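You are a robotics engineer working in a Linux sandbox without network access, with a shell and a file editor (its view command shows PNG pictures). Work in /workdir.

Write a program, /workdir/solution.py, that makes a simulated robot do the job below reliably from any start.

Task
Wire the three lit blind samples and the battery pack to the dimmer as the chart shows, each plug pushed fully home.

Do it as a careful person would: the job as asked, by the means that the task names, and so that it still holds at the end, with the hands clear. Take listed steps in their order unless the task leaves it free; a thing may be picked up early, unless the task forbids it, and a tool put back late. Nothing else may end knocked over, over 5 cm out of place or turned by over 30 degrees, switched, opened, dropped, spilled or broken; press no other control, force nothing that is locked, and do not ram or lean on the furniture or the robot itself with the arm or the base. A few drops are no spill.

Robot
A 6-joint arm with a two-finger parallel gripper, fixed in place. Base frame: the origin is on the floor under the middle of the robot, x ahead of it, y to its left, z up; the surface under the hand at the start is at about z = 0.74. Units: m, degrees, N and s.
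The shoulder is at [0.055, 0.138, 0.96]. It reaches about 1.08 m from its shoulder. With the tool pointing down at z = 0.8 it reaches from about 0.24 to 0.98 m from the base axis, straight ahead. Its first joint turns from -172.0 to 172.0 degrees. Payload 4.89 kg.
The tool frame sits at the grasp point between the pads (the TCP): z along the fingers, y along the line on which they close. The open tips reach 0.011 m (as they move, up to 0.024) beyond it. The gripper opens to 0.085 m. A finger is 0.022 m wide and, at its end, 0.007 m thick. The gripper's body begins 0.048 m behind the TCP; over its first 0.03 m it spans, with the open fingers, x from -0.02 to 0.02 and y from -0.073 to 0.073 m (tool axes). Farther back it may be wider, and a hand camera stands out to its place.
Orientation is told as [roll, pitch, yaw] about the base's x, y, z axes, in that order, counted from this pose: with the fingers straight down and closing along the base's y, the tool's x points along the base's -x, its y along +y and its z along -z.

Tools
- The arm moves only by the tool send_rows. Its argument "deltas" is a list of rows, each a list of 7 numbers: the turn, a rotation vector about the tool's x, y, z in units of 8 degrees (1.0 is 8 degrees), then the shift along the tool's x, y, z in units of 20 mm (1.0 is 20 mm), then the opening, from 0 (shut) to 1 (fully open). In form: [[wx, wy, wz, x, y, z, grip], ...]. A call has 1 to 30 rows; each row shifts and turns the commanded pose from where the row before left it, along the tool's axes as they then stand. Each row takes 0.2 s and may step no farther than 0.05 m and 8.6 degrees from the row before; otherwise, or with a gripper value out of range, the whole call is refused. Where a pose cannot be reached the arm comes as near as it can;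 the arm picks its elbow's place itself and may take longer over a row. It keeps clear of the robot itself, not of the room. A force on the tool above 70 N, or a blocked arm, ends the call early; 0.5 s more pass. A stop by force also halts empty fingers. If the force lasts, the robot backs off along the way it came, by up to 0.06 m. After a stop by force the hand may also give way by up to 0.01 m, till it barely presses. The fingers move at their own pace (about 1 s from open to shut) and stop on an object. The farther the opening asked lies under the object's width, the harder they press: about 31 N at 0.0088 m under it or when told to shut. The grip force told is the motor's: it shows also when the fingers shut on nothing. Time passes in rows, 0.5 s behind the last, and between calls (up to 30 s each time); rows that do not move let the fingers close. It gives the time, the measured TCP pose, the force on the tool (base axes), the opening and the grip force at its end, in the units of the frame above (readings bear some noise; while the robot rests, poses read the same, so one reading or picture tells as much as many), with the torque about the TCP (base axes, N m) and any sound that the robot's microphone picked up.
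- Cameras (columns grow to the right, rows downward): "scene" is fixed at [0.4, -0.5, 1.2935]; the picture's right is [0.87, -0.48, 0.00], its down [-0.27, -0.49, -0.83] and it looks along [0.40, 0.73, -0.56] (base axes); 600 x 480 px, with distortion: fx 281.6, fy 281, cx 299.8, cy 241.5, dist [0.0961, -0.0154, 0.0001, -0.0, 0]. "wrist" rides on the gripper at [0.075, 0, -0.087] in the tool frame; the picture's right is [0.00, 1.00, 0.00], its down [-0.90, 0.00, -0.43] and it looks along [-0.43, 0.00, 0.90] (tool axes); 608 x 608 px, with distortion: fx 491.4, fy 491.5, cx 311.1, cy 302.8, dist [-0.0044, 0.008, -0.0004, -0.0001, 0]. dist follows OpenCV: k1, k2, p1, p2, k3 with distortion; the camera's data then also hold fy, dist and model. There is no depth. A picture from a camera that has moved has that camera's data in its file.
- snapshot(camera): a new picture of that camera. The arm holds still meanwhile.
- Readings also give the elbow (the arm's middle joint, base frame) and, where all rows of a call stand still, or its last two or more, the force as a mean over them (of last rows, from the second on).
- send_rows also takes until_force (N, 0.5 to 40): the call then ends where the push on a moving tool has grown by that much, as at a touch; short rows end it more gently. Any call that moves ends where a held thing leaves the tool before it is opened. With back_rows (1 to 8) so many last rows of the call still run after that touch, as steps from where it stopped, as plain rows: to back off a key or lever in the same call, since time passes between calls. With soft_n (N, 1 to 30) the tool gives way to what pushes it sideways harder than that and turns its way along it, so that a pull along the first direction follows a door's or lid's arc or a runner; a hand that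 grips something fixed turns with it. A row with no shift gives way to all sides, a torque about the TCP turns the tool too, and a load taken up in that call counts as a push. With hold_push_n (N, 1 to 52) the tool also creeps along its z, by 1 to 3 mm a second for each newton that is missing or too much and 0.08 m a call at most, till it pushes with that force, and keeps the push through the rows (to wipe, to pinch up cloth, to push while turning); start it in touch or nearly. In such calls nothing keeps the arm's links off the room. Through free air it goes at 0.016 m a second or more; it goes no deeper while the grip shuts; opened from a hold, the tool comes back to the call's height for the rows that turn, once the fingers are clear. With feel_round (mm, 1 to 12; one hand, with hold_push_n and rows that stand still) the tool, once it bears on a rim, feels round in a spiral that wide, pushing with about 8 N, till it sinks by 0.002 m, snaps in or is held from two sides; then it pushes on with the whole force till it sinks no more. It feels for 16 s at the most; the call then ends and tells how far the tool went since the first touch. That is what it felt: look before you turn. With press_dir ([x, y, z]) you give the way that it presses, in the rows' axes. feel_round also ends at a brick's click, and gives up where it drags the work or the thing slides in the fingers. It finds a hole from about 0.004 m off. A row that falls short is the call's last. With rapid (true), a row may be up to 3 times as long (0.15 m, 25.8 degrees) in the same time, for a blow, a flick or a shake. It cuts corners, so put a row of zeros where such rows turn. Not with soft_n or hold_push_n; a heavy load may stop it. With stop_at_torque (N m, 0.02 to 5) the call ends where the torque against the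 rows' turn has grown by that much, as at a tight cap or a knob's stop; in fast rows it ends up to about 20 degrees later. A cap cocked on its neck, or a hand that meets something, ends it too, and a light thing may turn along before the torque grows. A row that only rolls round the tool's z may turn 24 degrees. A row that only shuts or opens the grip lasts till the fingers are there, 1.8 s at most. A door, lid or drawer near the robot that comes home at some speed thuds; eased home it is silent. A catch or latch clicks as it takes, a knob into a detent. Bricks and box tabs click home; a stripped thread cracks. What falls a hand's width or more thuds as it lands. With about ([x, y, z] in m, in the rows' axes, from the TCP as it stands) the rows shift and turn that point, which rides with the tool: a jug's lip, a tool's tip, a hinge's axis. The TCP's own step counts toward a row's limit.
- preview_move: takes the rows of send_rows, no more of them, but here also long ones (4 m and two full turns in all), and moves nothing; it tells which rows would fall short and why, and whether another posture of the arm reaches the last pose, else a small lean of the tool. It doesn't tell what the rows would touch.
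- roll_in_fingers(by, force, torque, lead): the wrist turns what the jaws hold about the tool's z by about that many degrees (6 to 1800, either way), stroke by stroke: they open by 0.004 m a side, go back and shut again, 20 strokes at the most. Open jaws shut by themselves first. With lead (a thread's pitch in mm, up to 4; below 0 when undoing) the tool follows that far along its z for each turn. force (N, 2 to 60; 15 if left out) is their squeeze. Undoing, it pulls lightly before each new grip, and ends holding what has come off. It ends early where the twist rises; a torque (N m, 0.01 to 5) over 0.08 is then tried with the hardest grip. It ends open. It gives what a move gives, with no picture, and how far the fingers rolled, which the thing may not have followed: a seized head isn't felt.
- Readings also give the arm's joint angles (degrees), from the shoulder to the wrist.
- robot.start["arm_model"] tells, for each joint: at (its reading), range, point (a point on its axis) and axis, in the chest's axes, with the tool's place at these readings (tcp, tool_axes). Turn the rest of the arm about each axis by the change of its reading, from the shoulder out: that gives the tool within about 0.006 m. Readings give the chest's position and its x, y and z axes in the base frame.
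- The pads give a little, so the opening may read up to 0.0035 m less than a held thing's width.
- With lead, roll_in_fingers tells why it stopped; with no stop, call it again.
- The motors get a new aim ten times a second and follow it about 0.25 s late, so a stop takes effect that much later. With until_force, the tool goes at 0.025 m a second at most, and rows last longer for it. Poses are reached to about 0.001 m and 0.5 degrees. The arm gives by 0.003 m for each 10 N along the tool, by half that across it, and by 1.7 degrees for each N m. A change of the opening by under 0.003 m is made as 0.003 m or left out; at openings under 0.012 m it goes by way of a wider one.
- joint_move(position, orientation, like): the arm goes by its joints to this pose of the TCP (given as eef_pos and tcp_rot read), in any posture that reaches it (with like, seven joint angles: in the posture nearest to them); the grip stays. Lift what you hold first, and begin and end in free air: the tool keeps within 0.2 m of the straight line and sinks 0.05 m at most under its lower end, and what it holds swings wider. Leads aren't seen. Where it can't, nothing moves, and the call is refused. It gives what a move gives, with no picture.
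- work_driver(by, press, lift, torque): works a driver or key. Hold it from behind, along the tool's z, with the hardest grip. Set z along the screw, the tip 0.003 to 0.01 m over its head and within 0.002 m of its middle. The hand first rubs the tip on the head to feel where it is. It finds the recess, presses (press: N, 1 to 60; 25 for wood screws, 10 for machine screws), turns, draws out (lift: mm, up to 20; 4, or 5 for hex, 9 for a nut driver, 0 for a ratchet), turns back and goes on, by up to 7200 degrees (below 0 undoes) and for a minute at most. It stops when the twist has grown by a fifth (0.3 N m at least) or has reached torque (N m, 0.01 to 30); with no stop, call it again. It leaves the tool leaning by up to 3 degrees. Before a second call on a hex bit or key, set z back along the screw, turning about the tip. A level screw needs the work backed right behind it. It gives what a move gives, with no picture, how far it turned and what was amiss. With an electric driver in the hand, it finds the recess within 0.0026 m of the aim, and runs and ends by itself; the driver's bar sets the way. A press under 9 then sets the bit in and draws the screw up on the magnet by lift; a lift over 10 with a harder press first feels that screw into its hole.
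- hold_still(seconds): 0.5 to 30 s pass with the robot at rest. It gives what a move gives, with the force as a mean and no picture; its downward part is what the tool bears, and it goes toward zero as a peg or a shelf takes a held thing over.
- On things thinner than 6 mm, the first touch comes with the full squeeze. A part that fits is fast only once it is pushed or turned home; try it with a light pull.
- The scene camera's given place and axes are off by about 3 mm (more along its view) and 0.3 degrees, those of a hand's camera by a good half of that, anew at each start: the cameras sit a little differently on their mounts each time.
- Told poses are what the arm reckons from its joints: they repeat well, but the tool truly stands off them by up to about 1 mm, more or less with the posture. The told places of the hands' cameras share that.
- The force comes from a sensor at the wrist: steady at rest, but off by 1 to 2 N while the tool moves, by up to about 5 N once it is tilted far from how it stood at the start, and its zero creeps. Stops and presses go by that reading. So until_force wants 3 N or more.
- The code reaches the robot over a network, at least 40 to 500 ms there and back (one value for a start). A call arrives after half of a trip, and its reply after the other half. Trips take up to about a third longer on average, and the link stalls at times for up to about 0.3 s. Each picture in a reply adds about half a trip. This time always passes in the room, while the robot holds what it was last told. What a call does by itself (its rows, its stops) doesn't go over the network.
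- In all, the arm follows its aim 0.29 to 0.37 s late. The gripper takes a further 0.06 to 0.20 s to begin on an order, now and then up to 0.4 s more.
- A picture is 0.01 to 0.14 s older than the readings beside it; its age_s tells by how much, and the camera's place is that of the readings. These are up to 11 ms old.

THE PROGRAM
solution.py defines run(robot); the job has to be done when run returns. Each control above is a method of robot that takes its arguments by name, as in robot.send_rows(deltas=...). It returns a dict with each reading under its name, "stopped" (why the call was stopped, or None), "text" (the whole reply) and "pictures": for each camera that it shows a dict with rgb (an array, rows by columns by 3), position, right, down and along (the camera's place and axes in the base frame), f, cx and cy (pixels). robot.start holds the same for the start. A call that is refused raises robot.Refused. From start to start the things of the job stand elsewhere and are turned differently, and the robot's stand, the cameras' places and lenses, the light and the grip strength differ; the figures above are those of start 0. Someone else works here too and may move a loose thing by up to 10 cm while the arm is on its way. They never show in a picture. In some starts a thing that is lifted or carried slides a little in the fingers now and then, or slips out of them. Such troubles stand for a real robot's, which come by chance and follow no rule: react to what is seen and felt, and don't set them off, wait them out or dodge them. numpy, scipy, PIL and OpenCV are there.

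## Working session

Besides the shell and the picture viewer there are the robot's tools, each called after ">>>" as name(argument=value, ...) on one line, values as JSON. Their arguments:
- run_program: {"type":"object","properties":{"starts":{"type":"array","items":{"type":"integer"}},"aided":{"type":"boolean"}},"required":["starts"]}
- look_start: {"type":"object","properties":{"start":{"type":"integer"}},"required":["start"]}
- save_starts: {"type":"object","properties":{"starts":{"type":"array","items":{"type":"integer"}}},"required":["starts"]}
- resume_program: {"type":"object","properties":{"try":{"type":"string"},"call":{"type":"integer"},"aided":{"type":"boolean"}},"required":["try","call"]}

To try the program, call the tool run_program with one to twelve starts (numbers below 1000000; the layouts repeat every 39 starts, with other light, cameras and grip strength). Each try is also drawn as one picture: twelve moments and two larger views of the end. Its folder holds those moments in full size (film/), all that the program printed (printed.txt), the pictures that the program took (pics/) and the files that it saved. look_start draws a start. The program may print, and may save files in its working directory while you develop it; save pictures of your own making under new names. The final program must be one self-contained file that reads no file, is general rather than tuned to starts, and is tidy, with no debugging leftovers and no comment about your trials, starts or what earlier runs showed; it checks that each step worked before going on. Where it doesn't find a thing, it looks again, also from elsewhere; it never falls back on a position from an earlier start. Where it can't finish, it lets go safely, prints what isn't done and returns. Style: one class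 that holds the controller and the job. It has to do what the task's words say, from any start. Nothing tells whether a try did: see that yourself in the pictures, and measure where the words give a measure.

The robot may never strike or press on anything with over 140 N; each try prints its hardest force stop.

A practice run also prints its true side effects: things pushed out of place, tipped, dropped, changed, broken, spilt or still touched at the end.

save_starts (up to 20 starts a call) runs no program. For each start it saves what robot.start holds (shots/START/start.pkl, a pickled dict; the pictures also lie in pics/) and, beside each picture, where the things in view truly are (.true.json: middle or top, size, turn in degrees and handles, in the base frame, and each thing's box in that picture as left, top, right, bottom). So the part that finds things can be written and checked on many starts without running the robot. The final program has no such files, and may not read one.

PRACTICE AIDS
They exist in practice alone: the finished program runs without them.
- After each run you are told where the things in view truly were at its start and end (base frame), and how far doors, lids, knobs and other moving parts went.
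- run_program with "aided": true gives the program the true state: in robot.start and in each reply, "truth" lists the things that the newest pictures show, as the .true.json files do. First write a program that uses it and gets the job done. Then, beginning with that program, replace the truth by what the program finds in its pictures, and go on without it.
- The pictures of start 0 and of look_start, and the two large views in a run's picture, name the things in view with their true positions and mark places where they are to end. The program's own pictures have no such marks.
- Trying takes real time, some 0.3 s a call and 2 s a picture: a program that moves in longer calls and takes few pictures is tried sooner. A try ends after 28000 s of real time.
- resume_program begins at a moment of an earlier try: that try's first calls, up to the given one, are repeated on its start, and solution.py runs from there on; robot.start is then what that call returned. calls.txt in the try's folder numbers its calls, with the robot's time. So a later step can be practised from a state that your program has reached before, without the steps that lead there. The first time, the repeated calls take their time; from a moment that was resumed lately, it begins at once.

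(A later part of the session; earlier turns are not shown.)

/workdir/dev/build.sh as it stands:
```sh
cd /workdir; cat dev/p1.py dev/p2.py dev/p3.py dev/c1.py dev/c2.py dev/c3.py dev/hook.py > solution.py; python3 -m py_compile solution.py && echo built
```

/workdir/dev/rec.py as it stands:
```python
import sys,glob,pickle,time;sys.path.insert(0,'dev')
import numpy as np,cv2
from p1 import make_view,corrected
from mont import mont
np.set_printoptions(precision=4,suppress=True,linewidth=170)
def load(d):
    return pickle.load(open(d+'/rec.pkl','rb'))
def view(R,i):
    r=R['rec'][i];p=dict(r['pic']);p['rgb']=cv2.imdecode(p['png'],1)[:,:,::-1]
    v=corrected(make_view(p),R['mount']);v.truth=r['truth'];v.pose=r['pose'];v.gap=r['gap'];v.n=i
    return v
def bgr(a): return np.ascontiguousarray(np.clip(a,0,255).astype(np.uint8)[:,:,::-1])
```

```bash
cd /workdir && cat dev/c3.py
```

```text
    # ---- holding and carrying

    def grip(self, place, axes, widths):
        """Lowers the fingers to this pose, or to the table, and shuts them. True if they hold something as thick
        as widths allow; otherwise they let go again."""
        self.opening, down = AJAR, axes[:, 2]
        near_table = (place + FINGER_TIP * down)[2] - FINGER_HALF * abs(axes[2, 0]) < self.table + 0.002
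        deepest = place + 0.003 * near_table * down
        self.move(place - 0.06 * down, axes)
        if self.move(place - 0.005 * down, step=0.005, settle=0, free=False, until_force=5):
            self.move(deepest, step=0.002, free=False, until_force=4)
        short = (place - self.pose()[0]) @ down
        self.note("touch", short=short)
        if short < 0.002:
            self.move(place - (short + 0.001) * near_table * down, axes, free=False)
            self.set_fingers(0.0)
            if widths[0] < self.state["finger_gap"] < widths[1]:
                return True
        self.let_go()
        return False

    def let_go(self):
        self.set_fingers(AJAR)
        place, axes = self.aim
        self.move(place - 0.06 * axes[:, 2] - 0.01 * self.inward)

    def holding(self):
        return self.opening == 0 and self.state["finger_gap"] > 0.0015

    def carry(self, place, axes=None):
        """Moves what is held, gently enough to feel a cord that catches. True if it got there."""
        return self.move(place, axes, step=0.02, until_force=4.5) and self.holding()

    def lift(self, back):
        """Draws what is held out from under other cords and away from the devices, and raises it."""
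        place, axes = self.aim
        drawn = place + 0.025 * (back - max(back @ self.inward, 0) * self.inward) + 0.008 * UP
        clear = drawn - max(0.07 - self.depth(drawn + FINGER_TIP * axes[:, 2]), 0) * self.inward
        return self.carry(drawn) and self.carry(np.r_[clear[:2], self.table + FINGER_TIP + CARRY_HEIGHT])

    def lay_down(self, spot=None, axes=None):
        """Lowers what is held to the table and lets go: with the fingers' tips at spot, or else where it is."""
        if spot is not None and self.holding():
            self.carry(spot - FINGER_TIP * axes[:, 2] + CARRY_HEIGHT * UP, axes)
        if self.holding():
            place, axes = self.aim
            height = self.table + 0.002 + FINGER_HALF * abs(axes[2, 0]) - FINGER_TIP * axes[2, 2]
            self.move(np.r_[place[:2], height], step=0.005, free=False, until_force=4)
        self.let_go()

    # ---- loose plugs

    def inspect(self, plug):
        """Measures a loose plug from two close sights, and returns them. None if it isn't where it was seen."""
        yaw = np.clip(np.degrees(wrap(yaw_of(plug.axes[:, 0]) - self.facing)), -40, 40)
        views = [self.look_at(plug.place - 0.01 * plug.axes[:, 0], 0.21, 8, yaw + turn) for turn in (-30, 30)]
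        place, axes, share = fit_plug(views, plug.colour, plug.place, plug.axes, [0.004, 0.004, 0.003, 0.15, 0.12, 0.15])
        self.note("inspect", place=place, axes=axes, share=share, guess=plug.place, views=views)
        if share < 0.55 or np.linalg.norm(place - plug.place) > 0.015:
            return None
        plug.place, plug.axes = place, axes
        for view in views:
            view.leads = np.maximum(*lead_masks(view, 90).values())
        return views

    def crowded(self, plug, views):
        """Whether another lead is in the way of fingers that reach for a plug's body."""
        areas = []
        for view in views:
            pixels, weights = crowding(view, plug.place, plug.axes)
            areas.append(weights[self.depth(cast(view, pixels, self.table * UP, UP)) > 0.003].sum() if len(pixels) else 0)
        overhung = self.depth(plug.place) < 0.06 and any(abs(self.aside(socket.place) - self.aside(plug.place)) < 0.033
                                                         for link in self.links for socket in link.filled)
        self.note("crowd", areas=np.round(areas), overhung=overhung)
        return overhung or min(areas) > 35 or max(areas) > 150

    def seated_grip(self, socket, lean):
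        """The tool's pose with the fingers' tips at the middle of a plug that is home in the socket."""
        axes = tool_axes(self.facing, lean)
        return socket.place - PLUG_FRONT * self.inward - FINGER_TIP * axes[:, 2], axes

    def leans(self, socket):
        return [lean for lean in np.radians((25, 28, 31, 34, 37, 40)) if self.roomy(*self.seated_grip(socket, lean), AJAR, 0.0)]

    def body_grip(self, plug, socket):
        """The tool's pose for holding a plug's body so that it can be put in the socket, or None."""
        yaw, pitch = yaw_of(plug.axes[:, 0]), np.arcsin(plug.axes[2, 0])
        if abs(wrap(yaw - yaw_of(plug.place))) < np.radians(115) and abs(pitch) < np.radians(25):
            for lean in self.leans(socket):
                axes, lowest = tool_axes(yaw, lean + pitch), self.table + 0.001 + FINGER_HALF * np.sin(lean + pitch)
                place = np.r_[plug.place[:2], max(plug.place[2] - 0.001, lowest)] - FINGER_TIP * axes[:, 2]
                if self.roomy(place, axes, AJAR):
                    return place, axes
        return None

    def free_spot(self, plug, behind):
        """Finds a clear place for a plug. Returns where a point of its lead, behind metres from its middle, then lies."""
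        clutter = ((np.maximum(self.map.white, self.map.red) > 0.4) | (self.map.usable < 0.5)).astype(np.uint8)
        own = self.on_map(np.r_[[plug.place + PIN_TIP * plug.axes[:, 0]], plug.cord[:40]])
        own = np.c_[own.real, own.imag].astype(np.int32)
        cv2.polylines(clutter, [own[:2]], False, 0, 20)
        cv2.polylines(clutter, [own], False, 0, 8)
        room = ndimage.distance_transform_edt(clutter == 0).astype(np.float32) / 1000
        spots = self.spot(*grid(np.arange(-0.4, 0.401, 0.005), np.arange(0.08, 0.26, 0.005)).T)
        points = self.on_map(spots)[:, None] + 1j * np.array([-15, 0, 15, 30])
        cost = 0.1 * np.abs(np.linalg.norm(spots - plug.place, axis=1) - 0.05) + 0.2 * np.maximum(self.depth(plug.place - spots + self.centre), 0)
        cost -= np.minimum(read(room, np.stack([points.real, points.imag], -1)).min(1), 0.04)
        spots = spots - behind * self.inward
        apart = np.linalg.norm(spots - plug.cord[-1], axis=1)
        cost += (1 if plug.mate.socket else 0.1) * np.maximum(apart - 0.78 * (CORD_LENGTH - behind), 0)
        cost += 0.3 * np.maximum(0.12 - apart, 0) + np.maximum(self.depth(spots) - 0.38, 0)
        return spots[cost.argmin()]

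    def company(self, cord):
        """For each point of a cord, the area in square millimetres of other cords and plugs near it."""
        forward = unit(np.gradient(ndimage.gaussian_filter1d(cord, 2, axis=0), axis=0))
        along, across = grid(np.arange(-22, 23, 2), np.arange(-22, 23)).T / 1000
        points = cord[:, None] + along[:, None] * forward[:, None] + across[:, None] * np.cross(forward, UP)[:, None]
        excess = []
        for view in self.map.views:
            pixels = project(view, points)
            area = np.where(in_sight(view, pixels).all(1), 2 * read(view.leads, pixels).sum(1), np.nan)
            excess.append(area)
        excess = np.fmax.reduce(excess)
        return np.nan_to_num(np.maximum(excess - np.nanmin(np.r_[ndimage.maximum_filter1d(np.nan_to_num(excess, nan=400), 5), 400]), 0), nan=400)

    def draw_clear(self, plug):
        """Takes a plug that can't be gripped by its cord, where that lies alone, and lays it in a clear place."""
        grips, company = [], self.company(plug.cord)
        for k in range(7, min(60, len(plug.cord) - 3)):
            forward = yaw_of(plug.cord[k - 3] - plug.cord[k + 3])
            flip = np.pi * (abs(wrap(forward - yaw_of(plug.cord[k]))) > np.radians(110))
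            for lean in np.radians((0, 5, 10)):
                axes = tool_axes(forward + flip, lean)
                place = np.r_[plug.cord[k, :2], self.table + 0.001 + FINGER_HALF * np.sin(lean)] - FINGER_TIP * axes[:, 2]
                if self.roomy(place, axes, AJAR) and self.roomy(place - 0.06 * axes[:, 2], axes, AJAR):
                    grips.append((3 * max(company[k] - 30, 0) + 2 * k + 200 * lean, k, forward, flip, lean, place))
                    break
        if grips:
            cost, k, forward, flip, lean, place = min(grips, key=lambda grip: grip[0])
            spot = self.free_spot(plug, np.linalg.norm(np.diff(plug.cord[:k + 1], axis=0), axis=1).sum() - SLEEVE_END)
            self.note("draw", cost=cost, k=k, at=place, spot=spot, flip=flip, lean=lean, company=company[:60:3].astype(int))
            turn = np.clip(wrap(self.facing - forward), *np.radians((-100, 100) if flip else (-180, 180)))
            if self.grip(place, tool_axes(forward + flip, lean), (0.0015, 0.0065)):
                self.lay_down(spot if self.lift(-heading(forward)) else None, tool_axes(forward + flip + turn, lean))

    # ---- plugging in

    def seat_pose(self, socket, held):
        """The tool's pose with a plug home in the socket; held is the plug's place and axes in the tool's."""
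        axes = level_axes(self.facing) @ held[1].T
        return socket.place - PLUG_FRONT * self.inward - axes @ held[0], axes

    def check_hold(self, colour, held):
        """Looks how the plug sits between the fingers. Returns that, or None if it has slid too far to be pushed in."""
        place, axes = self.pose()
        at, turned = place + axes @ held[0], axes @ held[1]
        view = self.look()
        seen_at, seen_axes, share = fit_plug([view], colour, at, turned, [0.003, 0.001, 0.003, 0.02, 0.15, 0.02])
        self.note("held", place=seen_at, axes=seen_axes, share=share, guess=at, guess_axes=turned, views=[view])
        ahead, _, higher = (seen_at - at) @ turned
        pitch = np.arcsin(seen_axes[:, 0] @ turned[:, 2])
        self.note("slip", ahead=ahead, higher=higher, pitch=np.degrees(pitch))
        if share < 0.45 or ahead < -0.002 or abs(pitch) > np.radians(12):
            return None
        if ahead < 0.0035 and abs(higher + PIN_TIP * pitch) < 0.0013 and abs(pitch) < np.radians(4):
            return held
        return held[0] + held[1] @ [ahead, 0, higher], held[1] @ Rotation.from_euler("y", -pitch).as_matrix()

    def push(self, seat, axes):
        """Pushes a held plug towards its seat in short steps, giving way sideways, till it bears firmly. Returns
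        how far short of the seat the tool then is, and whether the plug snapped in."""
        rest, line, push, self.heard = self.force(), seat, 0.0, ""
        goal = (self.pose()[0] - seat) @ self.inward + 0.004
        for _ in range(14):
            goal += np.clip(GIVE * (PUSH + 3 - push), 0.001, 0.005)
            self.move(line + goal * self.inward, axes, step=0.002, settle=0, free=False)
            force = self.force() - rest
            push, short = -force @ self.inward, (seat - self.pose()[0]) @ self.inward
            line = line + GIVE / 2 * (force + push * self.inward)
            self.note("push", short=short, force=force, heard=self.heard)
            stiff = 0.001 < short < 0.007 and "snap" not in self.heard
            if push > PUSH + 12 * stiff or short < -0.003:
                break
        self.move(line - (short - 0.0005) * self.inward, axes, settle=0, free=False)
        return short, "snap" in self.heard

    def plug_in(self, plug, socket):
        """Takes a loose plug to a socket and pushes it home, or leaves it where the next try will be easier."""
        retry, self.missed = np.linalg.norm(plug.place - self.missed) < 0.012, plug.place
        views = None if retry else self.inspect(plug)
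        grip = views and not self.crowded(plug, views) and self.body_grip(plug, socket)
        if not grip:
            if retry or views:
                self.missed = np.zeros(3)
                self.draw_clear(plug)
            return False
        if not self.grip(*grip, (PLUG_WIDTH - 0.0015, PLUG_WIDTH + 0.0015)):
            return False
        self.missed, (place, axes) = np.zeros(3), self.pose()
        along = unit(plug.axes[:, 0] @ axes * [1, 0, 1])
        held = (plug.place - place) @ axes * [1, 0, 1], np.c_[along, [0, 1, 0], np.cross(along, [0, 1, 0])]
        seat, level = self.seat_pose(socket, held)
        hover = seat - 0.11 * self.inward
        if not (self.lift(-plug.axes[:, 0]) and self.carry(hover + 0.025 * UP, level) and self.carry(hover)):
            self.lay_down()
            return False
        held = self.check_hold(plug.colour, held)
        if held and self.roomy(*self.seat_pose(socket, held), 0.0, -0.005):
            seat, axes = self.seat_pose(socket, held)
            if self.carry(seat - 0.015 * self.inward, axes) and self.push(seat, axes)[1]:
                self.let_go()
                return True
            self.move(seat - 0.07 * self.inward)
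        self.lay_down(self.free_spot(plug, 0.0), level)
        return False

    # ---- seated plugs

    def standing_out(self, link, socket):
        """How far the plug in a socket stands out from home, by two close sights; None if they don't show it."""
        home = socket.place - PLUG_FRONT * self.inward
        self.opening = OPEN
        views = [self.look_at(home, 0.24, 8, yaw) for yaw in (-35, 35)]
        place, axes, share = fit_plug(views, link.colour, home, level_axes(self.facing), [0.004, 0.001, 0.001, 0.1, 0.03, 0.04])
        self.note("seated", place=place, axes=axes, share=share, out=(home - place) @ self.inward, views=views)
        return (home - place) @ self.inward if share > 0.6 else None

    def grip_seated(self, socket, out):
        seat, axes = self.seated_grip(socket, (self.leans(socket) or [np.radians(40)])[0])
        return self.grip(seat - out * self.inward, axes, (PLUG_WIDTH - 0.0015, PLUG_WIDTH + 0.0015)) and (seat, axes)

    def make_sure(self, link, socket):
        """Looks whether the plug in a socket is still fully home, and presses it again if in doubt."""
        out = self.standing_out(link, socket)
        if out is None or out > 0.0008:
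            grip = self.grip_seated(socket, 0.003 if out is None else out)
            socket.filled = bool(grip) or out is not None
            if grip:
                self.push(*grip)
                self.let_go()

    def unplug(self, socket):
        grip = self.grip_seated(socket, 0.0)
        if grip:
            self.move(grip[0] - 0.03 * self.inward, step=0.003, free=False)
            socket.filled = not self.carry(grip[0] - 0.11 * self.inward)
            self.lay_down()

    # ---- the job

    def advance(self, link):
        """Tries to seat one more plug, of this link or of another that is easier to begin."""
        if link.filled:
            plug, socket = self.loose_mate(link, link.filled[0], link.failures), link.empty[0]
            if plug is None and link.failures % 3 == 2:
                self.make_sure(link, link.filled[0])
        else:
            plug, link, socket = self.first_step(self.survey(link, None, link.failures), link.colour) or (None, link, None)
        if plug:
            self.note("step", plug=plug.place, socket=socket.place)
            socket.filled = self.plug_in(plug, socket)
            if not link.empty and self.crossed(link):
                self.unplug(socket)
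        link.failures += not (plug and socket.filled)

    def wire(self):
        """The samples first and the battery last, and each lead finished before the next is begun."""
        self.links = self.read_links()
        for _ in range(3):
            while todo := [link for link in self.links if link.empty and link.failures < TRIES]:
                self.advance(min(todo, key=lambda link: (not link.filled, link.colour == "red")))
            seated = [(link, socket) for link in self.links for socket in link.filled]
            for link, socket in sorted(seated, key=lambda pair: self.aside(pair[1].place)):
                self.make_sure(link, socket)
            if all(socket.filled for _, socket in seated):
                break

    def run(self):
        try:
            self.wire()
        except (RuntimeError, self.robot.Refused) as error:
            print("Not finished:", error)
        if self.opening == 0:
            self.lay_down()
        if self.centre is not None:
            self.move(self.spot(0.0, 0.3, 0.3), tool_axes(self.facing, 0.0))
        for link in self.links:
            for socket in link.empty:
                print("Not done: no %s plug is in the socket at" % link.colour, np.round(socket.place, 3))
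```

```bash
cd /workdir && sh dev/build.sh && nproc && free -g
```

```text
built
2
               total        used        free      shared  buff/cache   available
Mem:               3           0           3           0           0           3
Swap:              0           0           0
```

>>> run_program(starts=[5,14,4,6,8,9,10,12], aided=true)

```text
start 5: the program ran to its end; ended at 892 s after 480 calls; force stops 0; side effects: none; picture: runs/010_start5/film.png
truly, at the start (base frame, m): red lead middle [0.656, 0.307, 0.744]; red plug middle [0.714, 0.442, 0.746], turned -53.0 degrees; red plug middle [0.8, 0.32, 0.746], turned -55.0 degrees; white lead middle [0.606, 0.305, 0.745]; white plug middle [0.733, 0.386, 0.746], turned -84.0 degrees; white plug middle [0.729, 0.236, 0.747], turned -87.0 degrees; white lead middle [0.578, 0.211, 0.744]; white plug middle [0.707, 0.278, 0.746], turned -94.0 degrees; white plug middle [0.698, 0.128, 0.746], turned -93.0 degrees; white lead middle [0.624, -0.162, 0.743]; white plug middle [0.685, -0.03, 0.746], turned -56.0 degrees; white plug middle [0.769, -0.154, 0.746], turned -56.0 degrees
truly, at the end (base frame, m): red lead middle [0.733, 0.415, 0.756]; red plug middle [0.835, 0.27, 0.775], turned -91.0 degrees; white lead middle [0.721, 0.303, 0.753]; white plug middle [0.835, 0.176, 0.775], turned -90.0 degrees; white lead middle [0.721, 0.1, 0.755]; white plug middle [0.835, 0.222, 0.775], turned -90.0 degrees; white plug middle [0.835, -0.02, 0.775], turned -90.0 degrees; white lead middle [0.731, -0.021, 0.755]; white plug middle [0.835, 0.13, 0.775], turned -90.0 degrees; white plug middle [0.834, -0.17, 0.775], turned -90.0 degrees
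filled [[1, 1], [1, 1], [1, 1], [1, 1]] fail [0, 2, 0, 4] pics 136 clock 891.5 real 1370

start 14: the program ran to its end; ended at 726 s after 366 calls; force stops 0; side effects: none; picture: runs/010_start14/film.png
truly, at the start (base frame, m): red lead middle [0.601, 0.417, 0.743]; red plug middle [0.705, 0.518, 0.746], turned -77.0 degrees; red plug middle [0.739, 0.372, 0.746], turned -77.0 degrees; white lead middle [0.556, 0.034, 0.745]; white plug middle [0.622, 0.165, 0.746], turned -57.0 degrees; white plug middle [0.7, 0.037, 0.746], turned -59.0 degrees; white lead middle [0.622, -0.026, 0.743]; white plug middle [0.704, 0.094, 0.746], turned -66.0 degrees; white plug middle [0.766, -0.043, 0.746], turned -66.0 degrees; white lead middle [0.511, -0.032, 0.744]; white plug middle [0.655, -0.049, 0.747], turned -127.0 degrees; white plug middle [0.564, -0.169, 0.746], turned -127.0 degrees
truly, at the end (base frame, m): red lead middle [0.681, 0.32, 0.757]; red plug middle [0.785, 0.47, 0.775], turned -90.0 degrees; red plug middle [0.785, 0.17, 0.775], turned -90.0 degrees; white lead middle [0.671, 0.196, 0.755]; white plug middle [0.785, 0.32, 0.775], turned -90.0 degrees; white plug middle [0.785, 0.076, 0.775], turned -90.0 degrees; white lead middle [0.679, -0.014, 0.752]; white plug middle [0.785, 0.122, 0.775], turned -90.0 degrees; white plug middle [0.785, -0.12, 0.775], turned -90.0 degrees; white lead middle [0.681, -0.119, 0.754]; white plug middle [0.784, 0.029, 0.774], turned -89.0 degrees; white plug middle [0.785, -0.27, 0.775], turned -91.0 degrees
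filled [[1, 1], [1, 1], [1, 1], [1, 1]] fail [2, 0, 0, 0] pics 102 clock 725.4 real 1032

start 4: the program ran to its end; ended at 503 s after 319 calls; force stops 0; side effects: none; picture: runs/010_start4/film.png
truly, at the start (base frame, m): red lead middle [0.513, 0.345, 0.744]; red plug middle [0.622, 0.444, 0.746], turned -79.0 degrees; red plug middle [0.648, 0.296, 0.746], turned -77.0 degrees; white lead middle [0.607, 0.291, 0.743]; white plug middle [0.749, 0.322, 0.746], turned -109.0 degrees; white plug middle [0.701, 0.18, 0.746], turned -109.0 degrees; white lead middle [0.614, 0.039, 0.744]; white plug middle [0.75, 0.067, 0.746], turned -107.0 degrees; white plug middle [0.713, -0.077, 0.746], turned -113.0 degrees; white lead middle [0.572, -0.045, 0.743]; white plug middle [0.716, -0.021, 0.746], turned -110.0 degrees; white plug middle [0.661, -0.16, 0.746], turned -112.0 degrees; teal catalogue middle [0.724, -0.455, 0.749], turned -87.0 degrees
truly, at the end (base frame, m): red lead middle [0.681, 0.32, 0.757]; red plug middle [0.785, 0.47, 0.775], turned -90.0 degrees; red plug middle [0.785, 0.17, 0.775], turned -90.0 degrees; white lead middle [0.671, 0.197, 0.755]; white plug middle [0.785, 0.32, 0.775], turned -90.0 degrees; white plug middle [0.785, 0.076, 0.775], turned -90.0 degrees; white lead middle [0.67, 0.0, 0.755]; white plug middle [0.785, 0.122, 0.775], turned -90.0 degrees; white plug middle [0.785, -0.12, 0.775], turned -90.0 degrees; white lead middle [0.682, -0.118, 0.755]; white plug middle [0.785, 0.03, 0.775], turned -90.0 degrees
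filled [[1, 1], [1, 1], [1, 1], [1, 1]] fail [0, 0, 0, 0] pics 90 clock 502.6 real 745

start 6: the program ran to its end; ended at 544 s after 319 calls; force stops 0; side effects: none; picture: runs/010_start6/film.png
truly, at the start (base frame, m): red lead middle [0.616, 0.385, 0.744]; red plug middle [0.757, 0.433, 0.746], turned -101.0 degrees; red plug middle [0.72, 0.287, 0.747], turned -100.0 degrees; white lead middle [0.705, 0.33, 0.743]; white plug middle [0.85, 0.338, 0.746], turned -118.0 degrees; white plug middle [0.779, 0.206, 0.746], turned -118.0 degrees; white lead middle [0.674, 0.051, 0.743]; white plug middle [0.791, 0.137, 0.746], turned -84.0 degrees; white plug middle [0.805, -0.012, 0.746], turned -84.0 degrees; white lead middle [0.644, -0.191, 0.743]; white plug middle [0.71, -0.061, 0.746], turned -58.0 degrees; white plug middle [0.79, -0.189, 0.746], turned -58.0 degrees
truly, at the end (base frame, m): red lead middle [0.781, 0.368, 0.757]; red plug middle [0.885, 0.22, 0.775], turned -90.0 degrees; white lead middle [0.77, 0.248, 0.755]; white plug middle [0.885, 0.37, 0.775], turned -89.0 degrees; white plug middle [0.885, 0.126, 0.775], turned -91.0 degrees; white lead middle [0.771, 0.052, 0.754]; white plug middle [0.885, 0.172, 0.775], turned -90.0 degrees; white plug middle [0.885, -0.07, 0.775], turned -90.0 degrees; white lead middle [0.781, -0.07, 0.756]; white plug middle [0.885, 0.08, 0.775], turned -90.0 degrees; white plug middle [0.885, -0.22, 0.775], turned -90.0 degrees
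filled [[1, 1], [1, 1], [1, 1], [1, 1]] fail [0, 0, 0, 0] pics 90 clock 543.6 real 796

start 8: the program ran to its end; ended at 523 s after 328 calls; force stops 0; side effects: none; picture: runs/010_start8/film.png
truly, at the start (base frame, m): red lead middle [0.613, 0.38, 0.743]; red plug middle [0.75, 0.429, 0.746], turned -101.0 degrees; red plug middle [0.72, 0.282, 0.746], turned -101.0 degrees; white lead middle [0.656, 0.099, 0.744]; white plug middle [0.799, 0.121, 0.746], turned -112.0 degrees; white plug middle [0.742, -0.018, 0.746], turned -113.0 degrees; white lead middle [0.663, -0.028, 0.743]; white plug middle [0.798, 0.025, 0.746], turned -100.0 degrees; white plug middle [0.772, -0.123, 0.746], turned -100.0 degrees; white lead middle [0.649, -0.279, 0.743]; white plug middle [0.775, -0.205, 0.746], turned -90.0 degrees; white plug middle [0.773, -0.355, 0.746], turned -90.0 degrees
truly, at the end (base frame, m): red lead middle [0.731, 0.27, 0.758]; red plug middle [0.835, 0.42, 0.775], turned -90.0 degrees; red plug middle [0.834, 0.12, 0.776], turned -90.0 degrees; white lead middle [0.721, 0.146, 0.755]; white plug middle [0.835, 0.27, 0.775], turned -90.0 degrees; white plug middle [0.835, 0.026, 0.775], turned -90.0 degrees; white lead middle [0.721, -0.047, 0.754]; white plug middle [0.835, 0.072, 0.775], turned -90.0 degrees; white plug middle [0.835, -0.17, 0.775], turned -90.0 degrees; white lead middle [0.731, -0.17, 0.756]; white plug middle [0.835, -0.02, 0.775], turned -90.0 degrees; white plug middle [0.835, -0.32, 0.775], turned -91.0 degrees
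filled [[1, 1], [1, 1], [1, 1], [1, 1]] fail [0, 0, 0, 0] pics 90 clock 523.2 real 744

start 9: the program ran to its end; ended at 564 s after 340 calls; force stops 0; side effects: none; picture: runs/010_start9/film.png
truly, at the start (base frame, m): red lead middle [0.611, 0.226, 0.743]; red plug middle [0.688, 0.35, 0.746], turned -63.0 degrees; red plug middle [0.756, 0.216, 0.746], turned -63.0 degrees; white lead middle [0.681, 0.179, 0.747]; white plug middle [0.821, 0.157, 0.746], turned -129.0 degrees; white plug middle [0.727, 0.041, 0.746], turned -129.0 degrees; white lead middle [0.692, -0.019, 0.743]; white plug middle [0.795, 0.085, 0.746], turned -76.0 degrees; white plug middle [0.831, -0.061, 0.746], turned -76.0 degrees; white lead middle [0.622, -0.141, 0.744]; white plug middle [0.736, -0.056, 0.746], turned -88.0 degrees; white plug middle [0.757, -0.21, 0.746], turned -88.0 degrees
truly, at the end (base frame, m): red lead middle [0.782, 0.319, 0.755]; red plug middle [0.885, 0.17, 0.775], turned -90.0 degrees; white lead middle [0.773, 0.205, 0.759]; white plug middle [0.885, 0.076, 0.775], turned -90.0 degrees; white lead middle [0.771, 0.008, 0.754]; white plug middle [0.885, 0.122, 0.775], turned -90.0 degrees; white lead middle [0.781, -0.121, 0.756]; white plug middle [0.885, 0.029, 0.775], turned -90.0 degrees; white plug middle [0.885, -0.27, 0.775], turned -91.0 degrees
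filled [[1, 1], [1, 1], [1, 1], [1, 1]] fail [1, 0, 0, 0] pics 95 clock 563.7 real 879

start 10: the program ran to its end; ended at 613 s after 346 calls; force stops 0; side effects: none; picture: runs/010_start10/film.png
truly, at the start (base frame, m): red lead middle [0.468, 0.382, 0.744]; red plug middle [0.547, 0.502, 0.746], turned -65.0 degrees; red plug middle [0.614, 0.369, 0.746], turned -65.0 degrees; white lead middle [0.524, 0.368, 0.743]; white plug middle [0.658, 0.417, 0.746], turned -99.0 degrees; white plug middle [0.634, 0.269, 0.746], turned -100.0 degrees; white lead middle [0.516, 0.133, 0.743]; white plug middle [0.627, 0.227, 0.746], turned -81.0 degrees; white plug middle [0.652, 0.079, 0.746], turned -80.0 degrees; white lead middle [0.474, -0.015, 0.743]; white plug middle [0.616, 0.03, 0.746], turned -98.0 degrees; white plug middle [0.577, -0.114, 0.746], turned -105.0 degrees
truly, at the end (base frame, m): red lead middle [0.631, 0.469, 0.756]; red plug middle [0.735, 0.32, 0.775], turned -90.0 degrees; white lead middle [0.621, 0.344, 0.754]; white plug middle [0.734, 0.47, 0.774], turned -89.0 degrees; white plug middle [0.735, 0.226, 0.775], turned -90.0 degrees; white lead middle [0.62, 0.152, 0.756]; white plug middle [0.735, 0.272, 0.775], turned -90.0 degrees; white plug middle [0.735, 0.03, 0.775], turned -90.0 degrees; white lead middle [0.631, 0.027, 0.784]; white plug middle [0.735, 0.18, 0.775], turned -89.0 degrees; white plug middle [0.735, -0.12, 0.775], turned -91.0 degrees
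filled [[1, 1], [1, 1], [1, 1], [1, 1]] fail [0, 1, 0, 0] pics 97 clock 613.1 real 849

start 12: the program ran to its end; ended at 556 s after 342 calls; force stops 0; side effects: none; picture: runs/010_start12/film.png
truly, at the start (base frame, m): red lead middle [0.572, 0.267, 0.743]; red plug middle [0.693, 0.349, 0.746], turned -87.0 degrees; red plug middle [0.701, 0.199, 0.746], turned -87.0 degrees; white lead middle [0.589, 0.096, 0.744]; white plug middle [0.734, 0.131, 0.746], turned -108.0 degrees; white plug middle [0.68, -0.016, 0.747], turned -106.0 degrees; white lead middle [0.642, -0.032, 0.743]; white plug middle [0.776, 0.025, 0.746], turned -98.0 degrees; white plug middle [0.755, -0.124, 0.746], turned -98.0 degrees; white lead middle [0.599, -0.128, 0.744]; white plug middle [0.723, -0.053, 0.746], turned -89.0 degrees; white plug middle [0.723, -0.203, 0.746], turned -90.0 degrees
truly, at the end (base frame, m): red lead middle [0.731, 0.27, 0.757]; red plug middle [0.835, 0.42, 0.775], turned -90.0 degrees; red plug middle [0.835, 0.12, 0.775], turned -90.0 degrees; white lead middle [0.721, 0.146, 0.755]; white plug middle [0.835, 0.27, 0.775], turned -90.0 degrees; white plug middle [0.835, 0.026, 0.775], turned -90.0 degrees; white lead middle [0.72, -0.048, 0.755]; white plug middle [0.835, 0.072, 0.775], turned -90.0 degrees; white plug middle [0.835, -0.17, 0.775], turned -90.0 degrees; white lead middle [0.731, -0.173, 0.785]; white plug middle [0.835, -0.021, 0.775], turned -89.0 degrees; white plug middle [0.835, -0.32, 0.775], turned -90.0 degrees
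filled [[1, 1], [1, 1], [1, 1], [1, 1]] fail [0, 0, 0, 1] pics 95 clock 556.0 real 846
```

View /workdir/runs/010_start10/film.png

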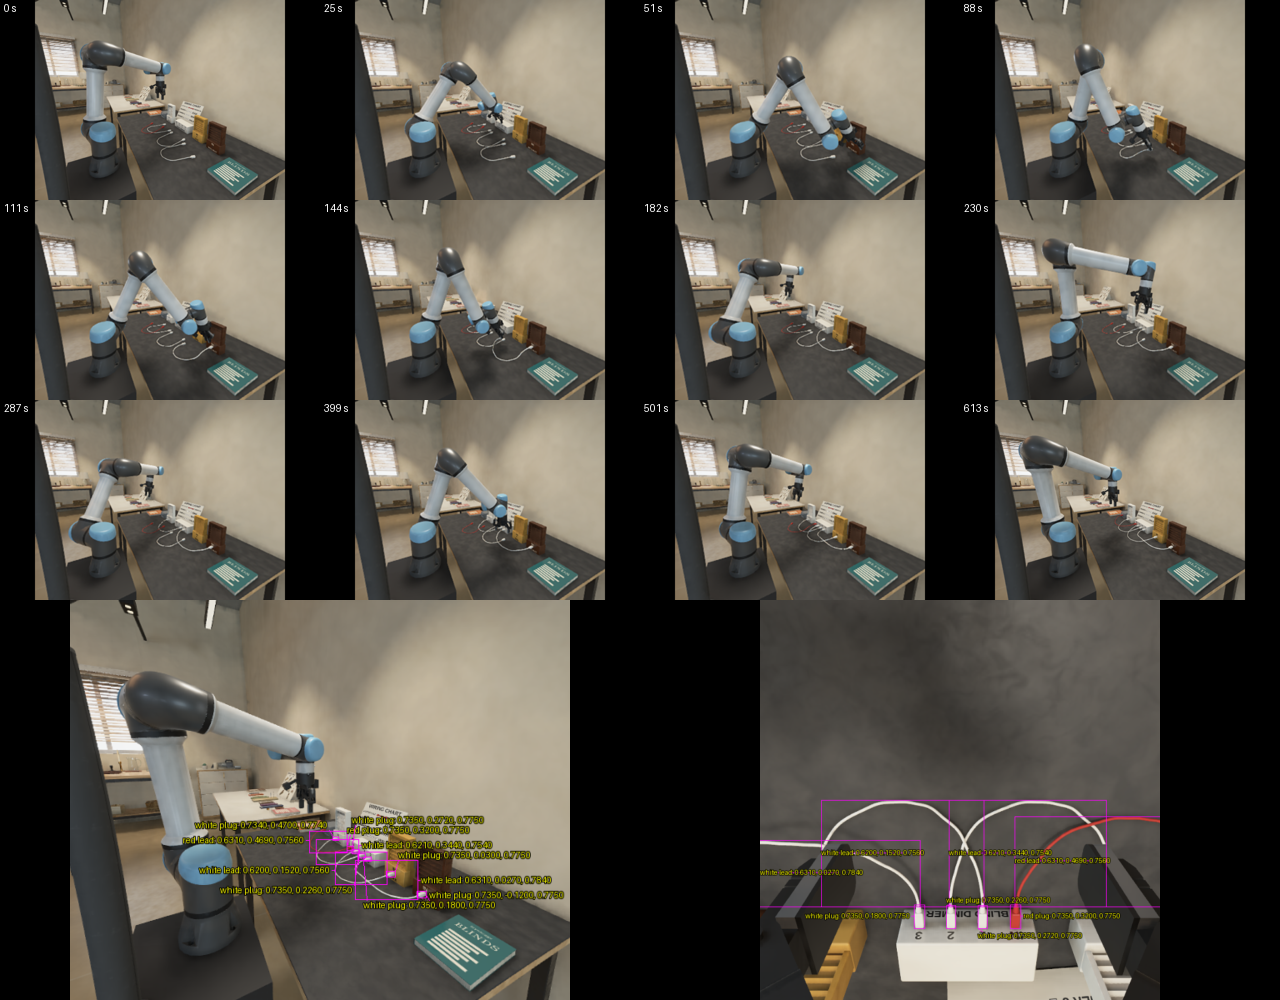

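```bash
cd /workdir; cat dev/lg.sh; for s in 5 14 4 6 8 9 10 12; do echo "== $s"; grep -E "SLIP|SEATED|DRAW|CROWD" runs/010_start$s/log.txt | grep -E "DRAW" | cut -c1-200; grep -c SLIP runs/010_start$s/log.txt; grep -E "stopped|push on|left the|force" runs/010_start$s/log.txt | grep -v "grip \|lay_down" | grep -v "until_force': 4.5} .* [0-9.]* *$" | cut -c1-260 | head -10; done
```

```text
# usage: lg.sh dir from to [pattern to drop]
awk -v a=${2:-0} -v b=${3:-1e9} '$1>=a && $1<=b' $1/log.txt | grep -v "${4:-send#\|look#}" | sed 's/views=\[[^]]*\]//; s/  */ /g' | cut -c1-${5:-165}
== 5
340.3 DRAW cost=24.1197 k=12 at=[0.6385 0.2871 0.7661] spot=[0.5717 0.1897 0.7407] flip=0.0 lean=0.0 company=[457 323 186 114  30  35  81 237 236 234 153  38  34  32  31   6   1   0   0   0]
447.6 DRAW cost=14.0 k=7 at=[0.6123 0.1539 0.7661] spot=[0.5916 0.1396 0.7407] flip=0.0 lean=0.0 company=[186  61  11  13  10   9   6   3   1   3   5   0   0   1   6  12  15  15  15  15]
607.7 DRAW cost=62.0 k=31 at=[0.6303 0.3066 0.7661] spot=[0.606  0.3396 0.7407] flip=0.0 lean=0.0 company=[400 400 126 150 164 136 158 173 150 122  42   0   0   3   7   6   7   7  10  13]
654.5 DRAW cost=48.0 k=24 at=[0.633  0.3357 0.7661] spot=[0.619  0.3446 0.7407] flip=0.0 lean=0.0 company=[404 230 117 110 150 155 130 113  24  11  10  10   3   1   2   3   5   0   0   0]
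698.7 DRAW cost=68.0 k=34 at=[0.5921 0.3089 0.7661] spot=[0.6089 0.3096 0.7407] flip=0.0 lean=0.0 company=[405 230 145 173 216 171 162  88  42  39  38  39   3   2   1   1   0   0   0   0]
740.6 DRAW cost=54.0 k=27 at=[0.6347 0.3083 0.7661] spot=[0.607  0.3296 0.7407] flip=0.0 lean=0.0 company=[370 234 186 222 216 200 240 183 130  28   0   1   7  14  21  13   8   8   9  11]
8
135.0 PUSH short=0.0073 force=[-4.4  0.7  0.9] heard=
136.6 PUSH short=0.0044 force=[-11.1  -0.7   1.9] heard=
137.9 PUSH short=0.0014 force=[-12.4  -2.4   0.5] heard=
139.2 PUSH short=-0.0002 force=[-17.1  -2.9   1.6] heard=heard: snap
140.6 PUSH short=-0.0003 force=[-26.4  -3.8   2.7] heard=heard: snap
191.5 PUSH short=0.0077 force=[-1.5  0.3 -0.2] heard=
193.0 PUSH short=0.0043 force=[-8.9  0.6  0.6] heard=
194.6 PUSH short=0.0001 force=[-7.6  0.2  0.6] heard=heard: snap
196.1 PUSH short=-0.0003 force=[-20.9  -1.7   2.4] heard=heard: snap
197.2 PUSH short=-0.0003 force=[-26.   -2.3   2.8] heard=heard: snap
== 14
376.7 DRAW cost=58.0 k=29 at=[ 0.6    -0.0562  0.7667] spot=[ 0.5792 -0.0673  0.7413] flip=0.0 lean=0.0 company=[425 290 189 182 209 263 381 322 252 159  19  19  18  18  21  20  20  21  16  10]
8
112.5 PUSH short=0.008 force=[-5.1  0.3 -0.1] heard=
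114.2 PUSH short=0.0056 force=[-11.3   1.9   3.5] heard=
115.8 PUSH short=0.0023 force=[-15.9   1.9   2.6] heard=
117.2 PUSH short=0.0004 force=[-16.1   1.6   0.7] heard=heard: snap
118.7 PUSH short=-0.0003 force=[-22.1  -0.4   1.6] heard=heard: snap
119.9 PUSH short=-0.0003 force=[-25.7   1.3   2.3] heard=heard: snap
180.1 PUSH short=0.0066 force=[-5.8 -0.1  1.2] heard=
181.7 PUSH short=0.0043 force=[-12.4   1.5   1.6] heard=
183.4 PUSH short=0.0006 force=[-13.    3.3   0. ] heard=heard: snap
184.8 PUSH short=-0.0011 force=[-17.8   2.8   0.3] heard=heard: snap
== 4
8
86.6 PUSH short=0.0079 force=[-7.7  1.3  1. ] heard=
87.9 PUSH short=0.0045 force=[-9.8 -1.4  3.9] heard=
89.1 PUSH short=0.0009 force=[-10.3   0.6   1.2] heard=heard: snap
90.2 PUSH short=-0.0001 force=[-23.2   0.2   2.2] heard=heard: snap
138.2 PUSH short=0.0069 force=[-4.8  0.   0.4] heard=
139.5 PUSH short=0.0042 force=[-12.8   0.9   2.4] heard=
140.6 PUSH short=0.0012 force=[-13.2   0.7   2.2] heard=
141.6 PUSH short=-0.0008 force=[-16.8   0.9   0.5] heard=heard: snap
142.7 PUSH short=-0.0008 force=[-23.7   0.    0.7] heard=heard: snap
189.0 PUSH short=0.0075 force=[-3.   0.9  0.2] heard=
== 6
8
98.7 PUSH short=0.007 force=[-4.3 -0.8  1.1] heard=
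100.0 PUSH short=0.0029 force=[-8.1 -1.7  1.1] heard=
101.6 PUSH short=0.0002 force=[-12.4  -1.    1.6] heard=heard: snap
102.8 PUSH short=0.0002 force=[-24.7  -2.1   3.3] heard=heard: snap
149.4 PUSH short=0.0086 force=[-7.3  0.3  2.3] heard=
150.8 PUSH short=0.0038 force=[-11.4  -1.2   2.8] heard=
152.0 PUSH short=0.0013 force=[-13.4  -1.6   3.2] heard=heard: snap
153.2 PUSH short=0.0001 force=[-17.8  -1.5   4.3] heard=heard: snap
154.4 PUSH short=0.0 force=[-24.   -0.4   3.5] heard=heard: snap
206.4 PUSH short=0.0081 force=[-5.6  0.5  0.7] heard=
== 8
8
90.0 PUSH short=0.0073 force=[-2.9  0.  -0.1] heard=
91.2 PUSH short=0.0032 force=[-7.3 -0.4  0.4] heard=
92.5 PUSH short=-0.0004 force=[-10.2  -2.1   1.3] heard=heard: snap
93.7 PUSH short=-0.0005 force=[-24.4  -1.7   3.4] heard=heard: snap
137.5 PUSH short=0.0074 force=[-4.9 -0.6  0.5] heard=
138.8 PUSH short=0.0047 force=[-13.9  -2.    2. ] heard=
139.8 PUSH short=0.0036 force=[-18.8   0.    3.2] heard=
140.7 PUSH short=-0.0002 force=[-15.3  -1.4   1.7] heard=heard: snap
141.8 PUSH short=-0.0006 force=[-20.7  -0.6   0.4] heard=heard: snap
142.7 PUSH short=-0.0006 force=[-27.5  -1.2   0.9] heard=heard: snap
== 9
328.1 DRAW cost=20.0 k=10 at=[0.6858 0.0758 0.7659] spot=[0.6542 0.135  0.7405] flip=0.0 lean=0.0 company=[437 240 114  37   3   3   4   4   2  23 174 226 238 138  71   1   0   0   1   4]
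8
92.6 PUSH short=0.0083 force=[-4.4  0.2  0.1] heard=
93.9 PUSH short=0.0052 force=[-12.6   1.7   1.9] heard=
95.1 PUSH short=0.0024 force=[-14.8   0.3   3. ] heard=
96.2 PUSH short=-0.0 force=[-15.    0.2   1.9] heard=heard: snap
97.4 PUSH short=-0.0001 force=[-22.6   1.1   2.8] heard=heard: snap
98.3 PUSH short=-0.0002 force=[-27.3   2.3   3.7] heard=heard: snap
146.6 PUSH short=0.0077 force=[-5.1  0.   0.6] heard=
147.9 PUSH short=0.0041 force=[-10.4  -0.1   3.9] heard=
149.1 PUSH short=-0.0 force=[-9.2  0.3  1.4] heard=heard: snap
150.4 PUSH short=-0.0001 force=[-22.3  -0.5   2.8] heard=heard: snap
== 10
300.4 DRAW cost=14.0 k=7 at=[0.5778 0.2187 0.7662] spot=[0.5322 0.204  0.7408] flip=0.0 lean=0.0 company=[230  60  14  12  10   7   7   4   6   6   9   5   0   1   8   3   0   0   0   3]
8
100.7 PUSH short=0.008 force=[-5.7  0.7 -0.1] heard=
102.2 PUSH short=0.0054 force=[-14.5   1.4   3.1] heard=
103.5 PUSH short=0.0044 force=[-19.4   0.6   3. ] heard=
104.5 PUSH short=0.0038 force=[-22.8   1.1   3.8] heard=
105.6 PUSH short=0.0004 force=[-15.4   0.7   2.3] heard=heard: snap
106.8 PUSH short=-0.0001 force=[-23.8   0.7   1.9] heard=heard: snap
160.0 PUSH short=0.0087 force=[-7.6 -0.7  1.8] heard=
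161.5 PUSH short=0.0058 force=[-12.7  -0.8   2.5] heard=
162.8 PUSH short=0.003 force=[-14.2  -1.2   3.2] heard=
164.1 PUSH short=0.0007 force=[-17.4  -1.1   3.4] heard=heard: snap
== 12
427.2 DRAW cost=14.0 k=7 at=[0.6545 0.2183 0.7651] spot=[0.6053 0.2585 0.7397] flip=0.0 lean=0.0 company=[399 264 120  12  11  10   9   7   3   1   0   1   0   0   0   0   1   0   0   1]
8
89.0 PUSH short=0.0081 force=[-3.6  0.3 -0.5] heard=
90.3 PUSH short=0.0046 force=[-10.    2.6   3.4] heard=
91.6 PUSH short=0.0006 force=[-9.3  1.6  0.3] heard=heard: snap
93.0 PUSH short=-0.0001 force=[-21.7   0.8   2. ] heard=heard: snap
93.9 PUSH short=-0.0002 force=[-23.8  -0.2   2.4] heard=heard: snap
142.4 PUSH short=0.0076 force=[-9.4  1.1  0.6] heard=
143.8 PUSH short=0.0055 force=[-14.6   2.6   1.9] heard=
144.9 PUSH short=0.0043 force=[-20.7   2.7   2.7] heard=
145.8 PUSH short=0.0039 force=[-21.5   1.6   1.8] heard=
146.7 PUSH short=0.0009 force=[-17.2   1.3   1.1] heard=heard: snap
```

```bash
cd /workdir && cat dev/sv.py | head -40; sh dev/lg.sh runs/010_start5 580 800 'send#\|look#\|PUSH' 200; python3 dev/sv.py runs/010_start5 590 800 3 0.6
```

```text
# mosaics of surveys: sv.py dir from to [cols scale]
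from rec import *
from p1 import *
R=load(sys.argv[1]);a,b=float(sys.argv[2]),float(sys.argv[3]);ims=[]
c=R['centre'];inw=heading(R['facing']);rt=np.cross(inw,UP)
rows,cols=np.mgrid[-40:400,100:1100]
P=(c+(cols[...,None]/1000-.6)*rt-rows[...,None]/1000*inw)*[1,1,0]+0.744*UP
def px(p): return np.stack([1000*((p-c)@rt+.6)-100,1000*((c-p)@inw)+40],-1).round().astype(np.int32)
for n in R['notes']:
    if n['what']=='survey' and a<=n['clock']<=b:
        rgb=np.zeros(P.shape,np.float32);best=np.full(rows.shape,9.)
        for i in n['views']:
            v=view(R,i);q=project(v,P);ok=(q.min(-1)>0)&(q.max(-1)<607);d=np.where(ok,np.abs(P[...,1]-v.origin[1]),99);t=d<best;best[t]=d[t];rgb[t]=read(v.rgb,q)[t]
        im=bgr(rgb)
        for e,cl in zip(n['paired'][::2],((0,255,0),(255,0,255),(255,255,0),(0,128,255))): cv2.polylines(im,[px(e.cord)],False,cl,1)
        for e in n['ends']:
            p=np.array([e.point.real-100,e.point.imag+40]);cv2.arrowedLine(im,tuple(p.astype(int)),tuple((p-40*np.array([np.cos(e.angle),np.sin(e.angle)])).astype(int)),(255,0,0) if e.socket else (0,255,255),1)
        cv2.putText(im,str(n['clock']),(5,430),0,1,(0,255,0),2);ims.append(im)
mont(ims[::int(sys.argv[6]) if len(sys.argv)>6 else 1],'dev/a.png',int(sys.argv[4]) if len(sys.argv)>4 else 2,float(sys.argv[5]) if len(sys.argv)>5 else 0.7)
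600.1 SURVEY colour=red doubt=[0.0, 0.0] margins=[33.4]
600.1 STEP plug=[0.7344 0.411 0.7472] socket=[0.8485 0.5698 0.7761]
607.7 INSPECT place=[0.7351 0.4111 0.7477] axes=[ 0.3 2.7 50.2] share=1.0 err_mm=[0.1 0.1 0.7] tyaw=(50.0, 88)
607.7 CROWD areas=[ 86. 143.] overhung=False
607.7 DRAW cost=62.0 k=31 at=[0.6303 0.3066 0.7661] spot=[0.606 0.3396 0.7407] flip=0.0 lean=0.0 company=[400 400 126 150 164 136 158 173 150 122 42 0 0 3 7 6 7 7 10 13]
615.6 TOUCH short=-0.0014
644.5 SURVEY colour=red doubt=[0.0, 0.0] margins=[32.8]
644.5 STEP plug=[0.7182 0.417 0.7472] socket=[0.8485 0.5698 0.7761]
654.5 INSPECT place=[0.7185 0.4171 0.7478] axes=[ 0.3 1.8 55.6] share=1.0 err_mm=[-0.5 0.1 0.8] tyaw=(56.0, 88)
654.5 CROWD areas=[60. 99.] overhung=False
654.5 DRAW cost=48.0 k=24 at=[0.633 0.3357 0.7661] spot=[0.619 0.3446 0.7407] flip=0.0 lean=0.0 company=[404 230 117 110 150 155 130 113 24 11 10 10 3 1 2 3 5 0 0 0]
662.7 TOUCH short=-0.0019
690.3 SURVEY colour=red doubt=[0.0, 0.0] margins=[32.5]
690.3 STEP plug=[0.7082 0.4127 0.7472] socket=[0.8485 0.5698 0.7761]
698.7 INSPECT place=[0.7073 0.4119 0.7473] axes=[ 0.3 0. 59.8] share=1.0 err_mm=[-0.7 -0.1 0.3] tyaw=(60.0, 90)
698.7 CROWD areas=[46. 83.] overhung=False
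698.7 DRAW cost=68.0 k=34 at=[0.5921 0.3089 0.7661] spot=[0.6089 0.3096 0.7407] flip=0.0 lean=0.0 company=[405 230 145 173 216 171 162 88 42 39 38 39 3 2 1 1 0 0 0 0]
706.5 TOUCH short=-0.0016
733.0 SURVEY colour=red doubt=[0.0, 0.0] margins=[32.3]
733.0 STEP plug=[0.7087 0.4061 0.7472] socket=[0.8485 0.5698 0.7761]
740.6 INSPECT place=[0.7088 0.4073 0.7472] axes=[-1.5 1.5 71. ] share=0.9919 err_mm=[-0.2 0.3 0.2] tyaw=(71.0, 89)
740.6 CROWD areas=[41. 73.] overhung=False
740.6 DRAW cost=54.0 k=27 at=[0.6347 0.3083 0.7661] spot=[0.607 0.3296 0.7407] flip=0.0 lean=0.0 company=[370 234 186 222 216 200 240 183 130 28 0 1 7 14 21 13 8 8 9 11]
748.9 TOUCH short=-0.0016
776.6 SURVEY colour=red doubt=[0.0, 0.0] margins=[32.8]
776.6 STEP plug=[0.6948 0.4042 0.7472] socket=[0.8485 0.5698 0.7761]
784.8 INSPECT place=[0.6957 0.4058 0.7472] axes=[ 1.4 1.1 68.5] share=0.9919 err_mm=[ 0.7 -0.2 0.2] tyaw=(69.0, 90)
784.8 CROWD areas=[32. 75.] overhung=False
791.9 TOUCH short=0.0014
```

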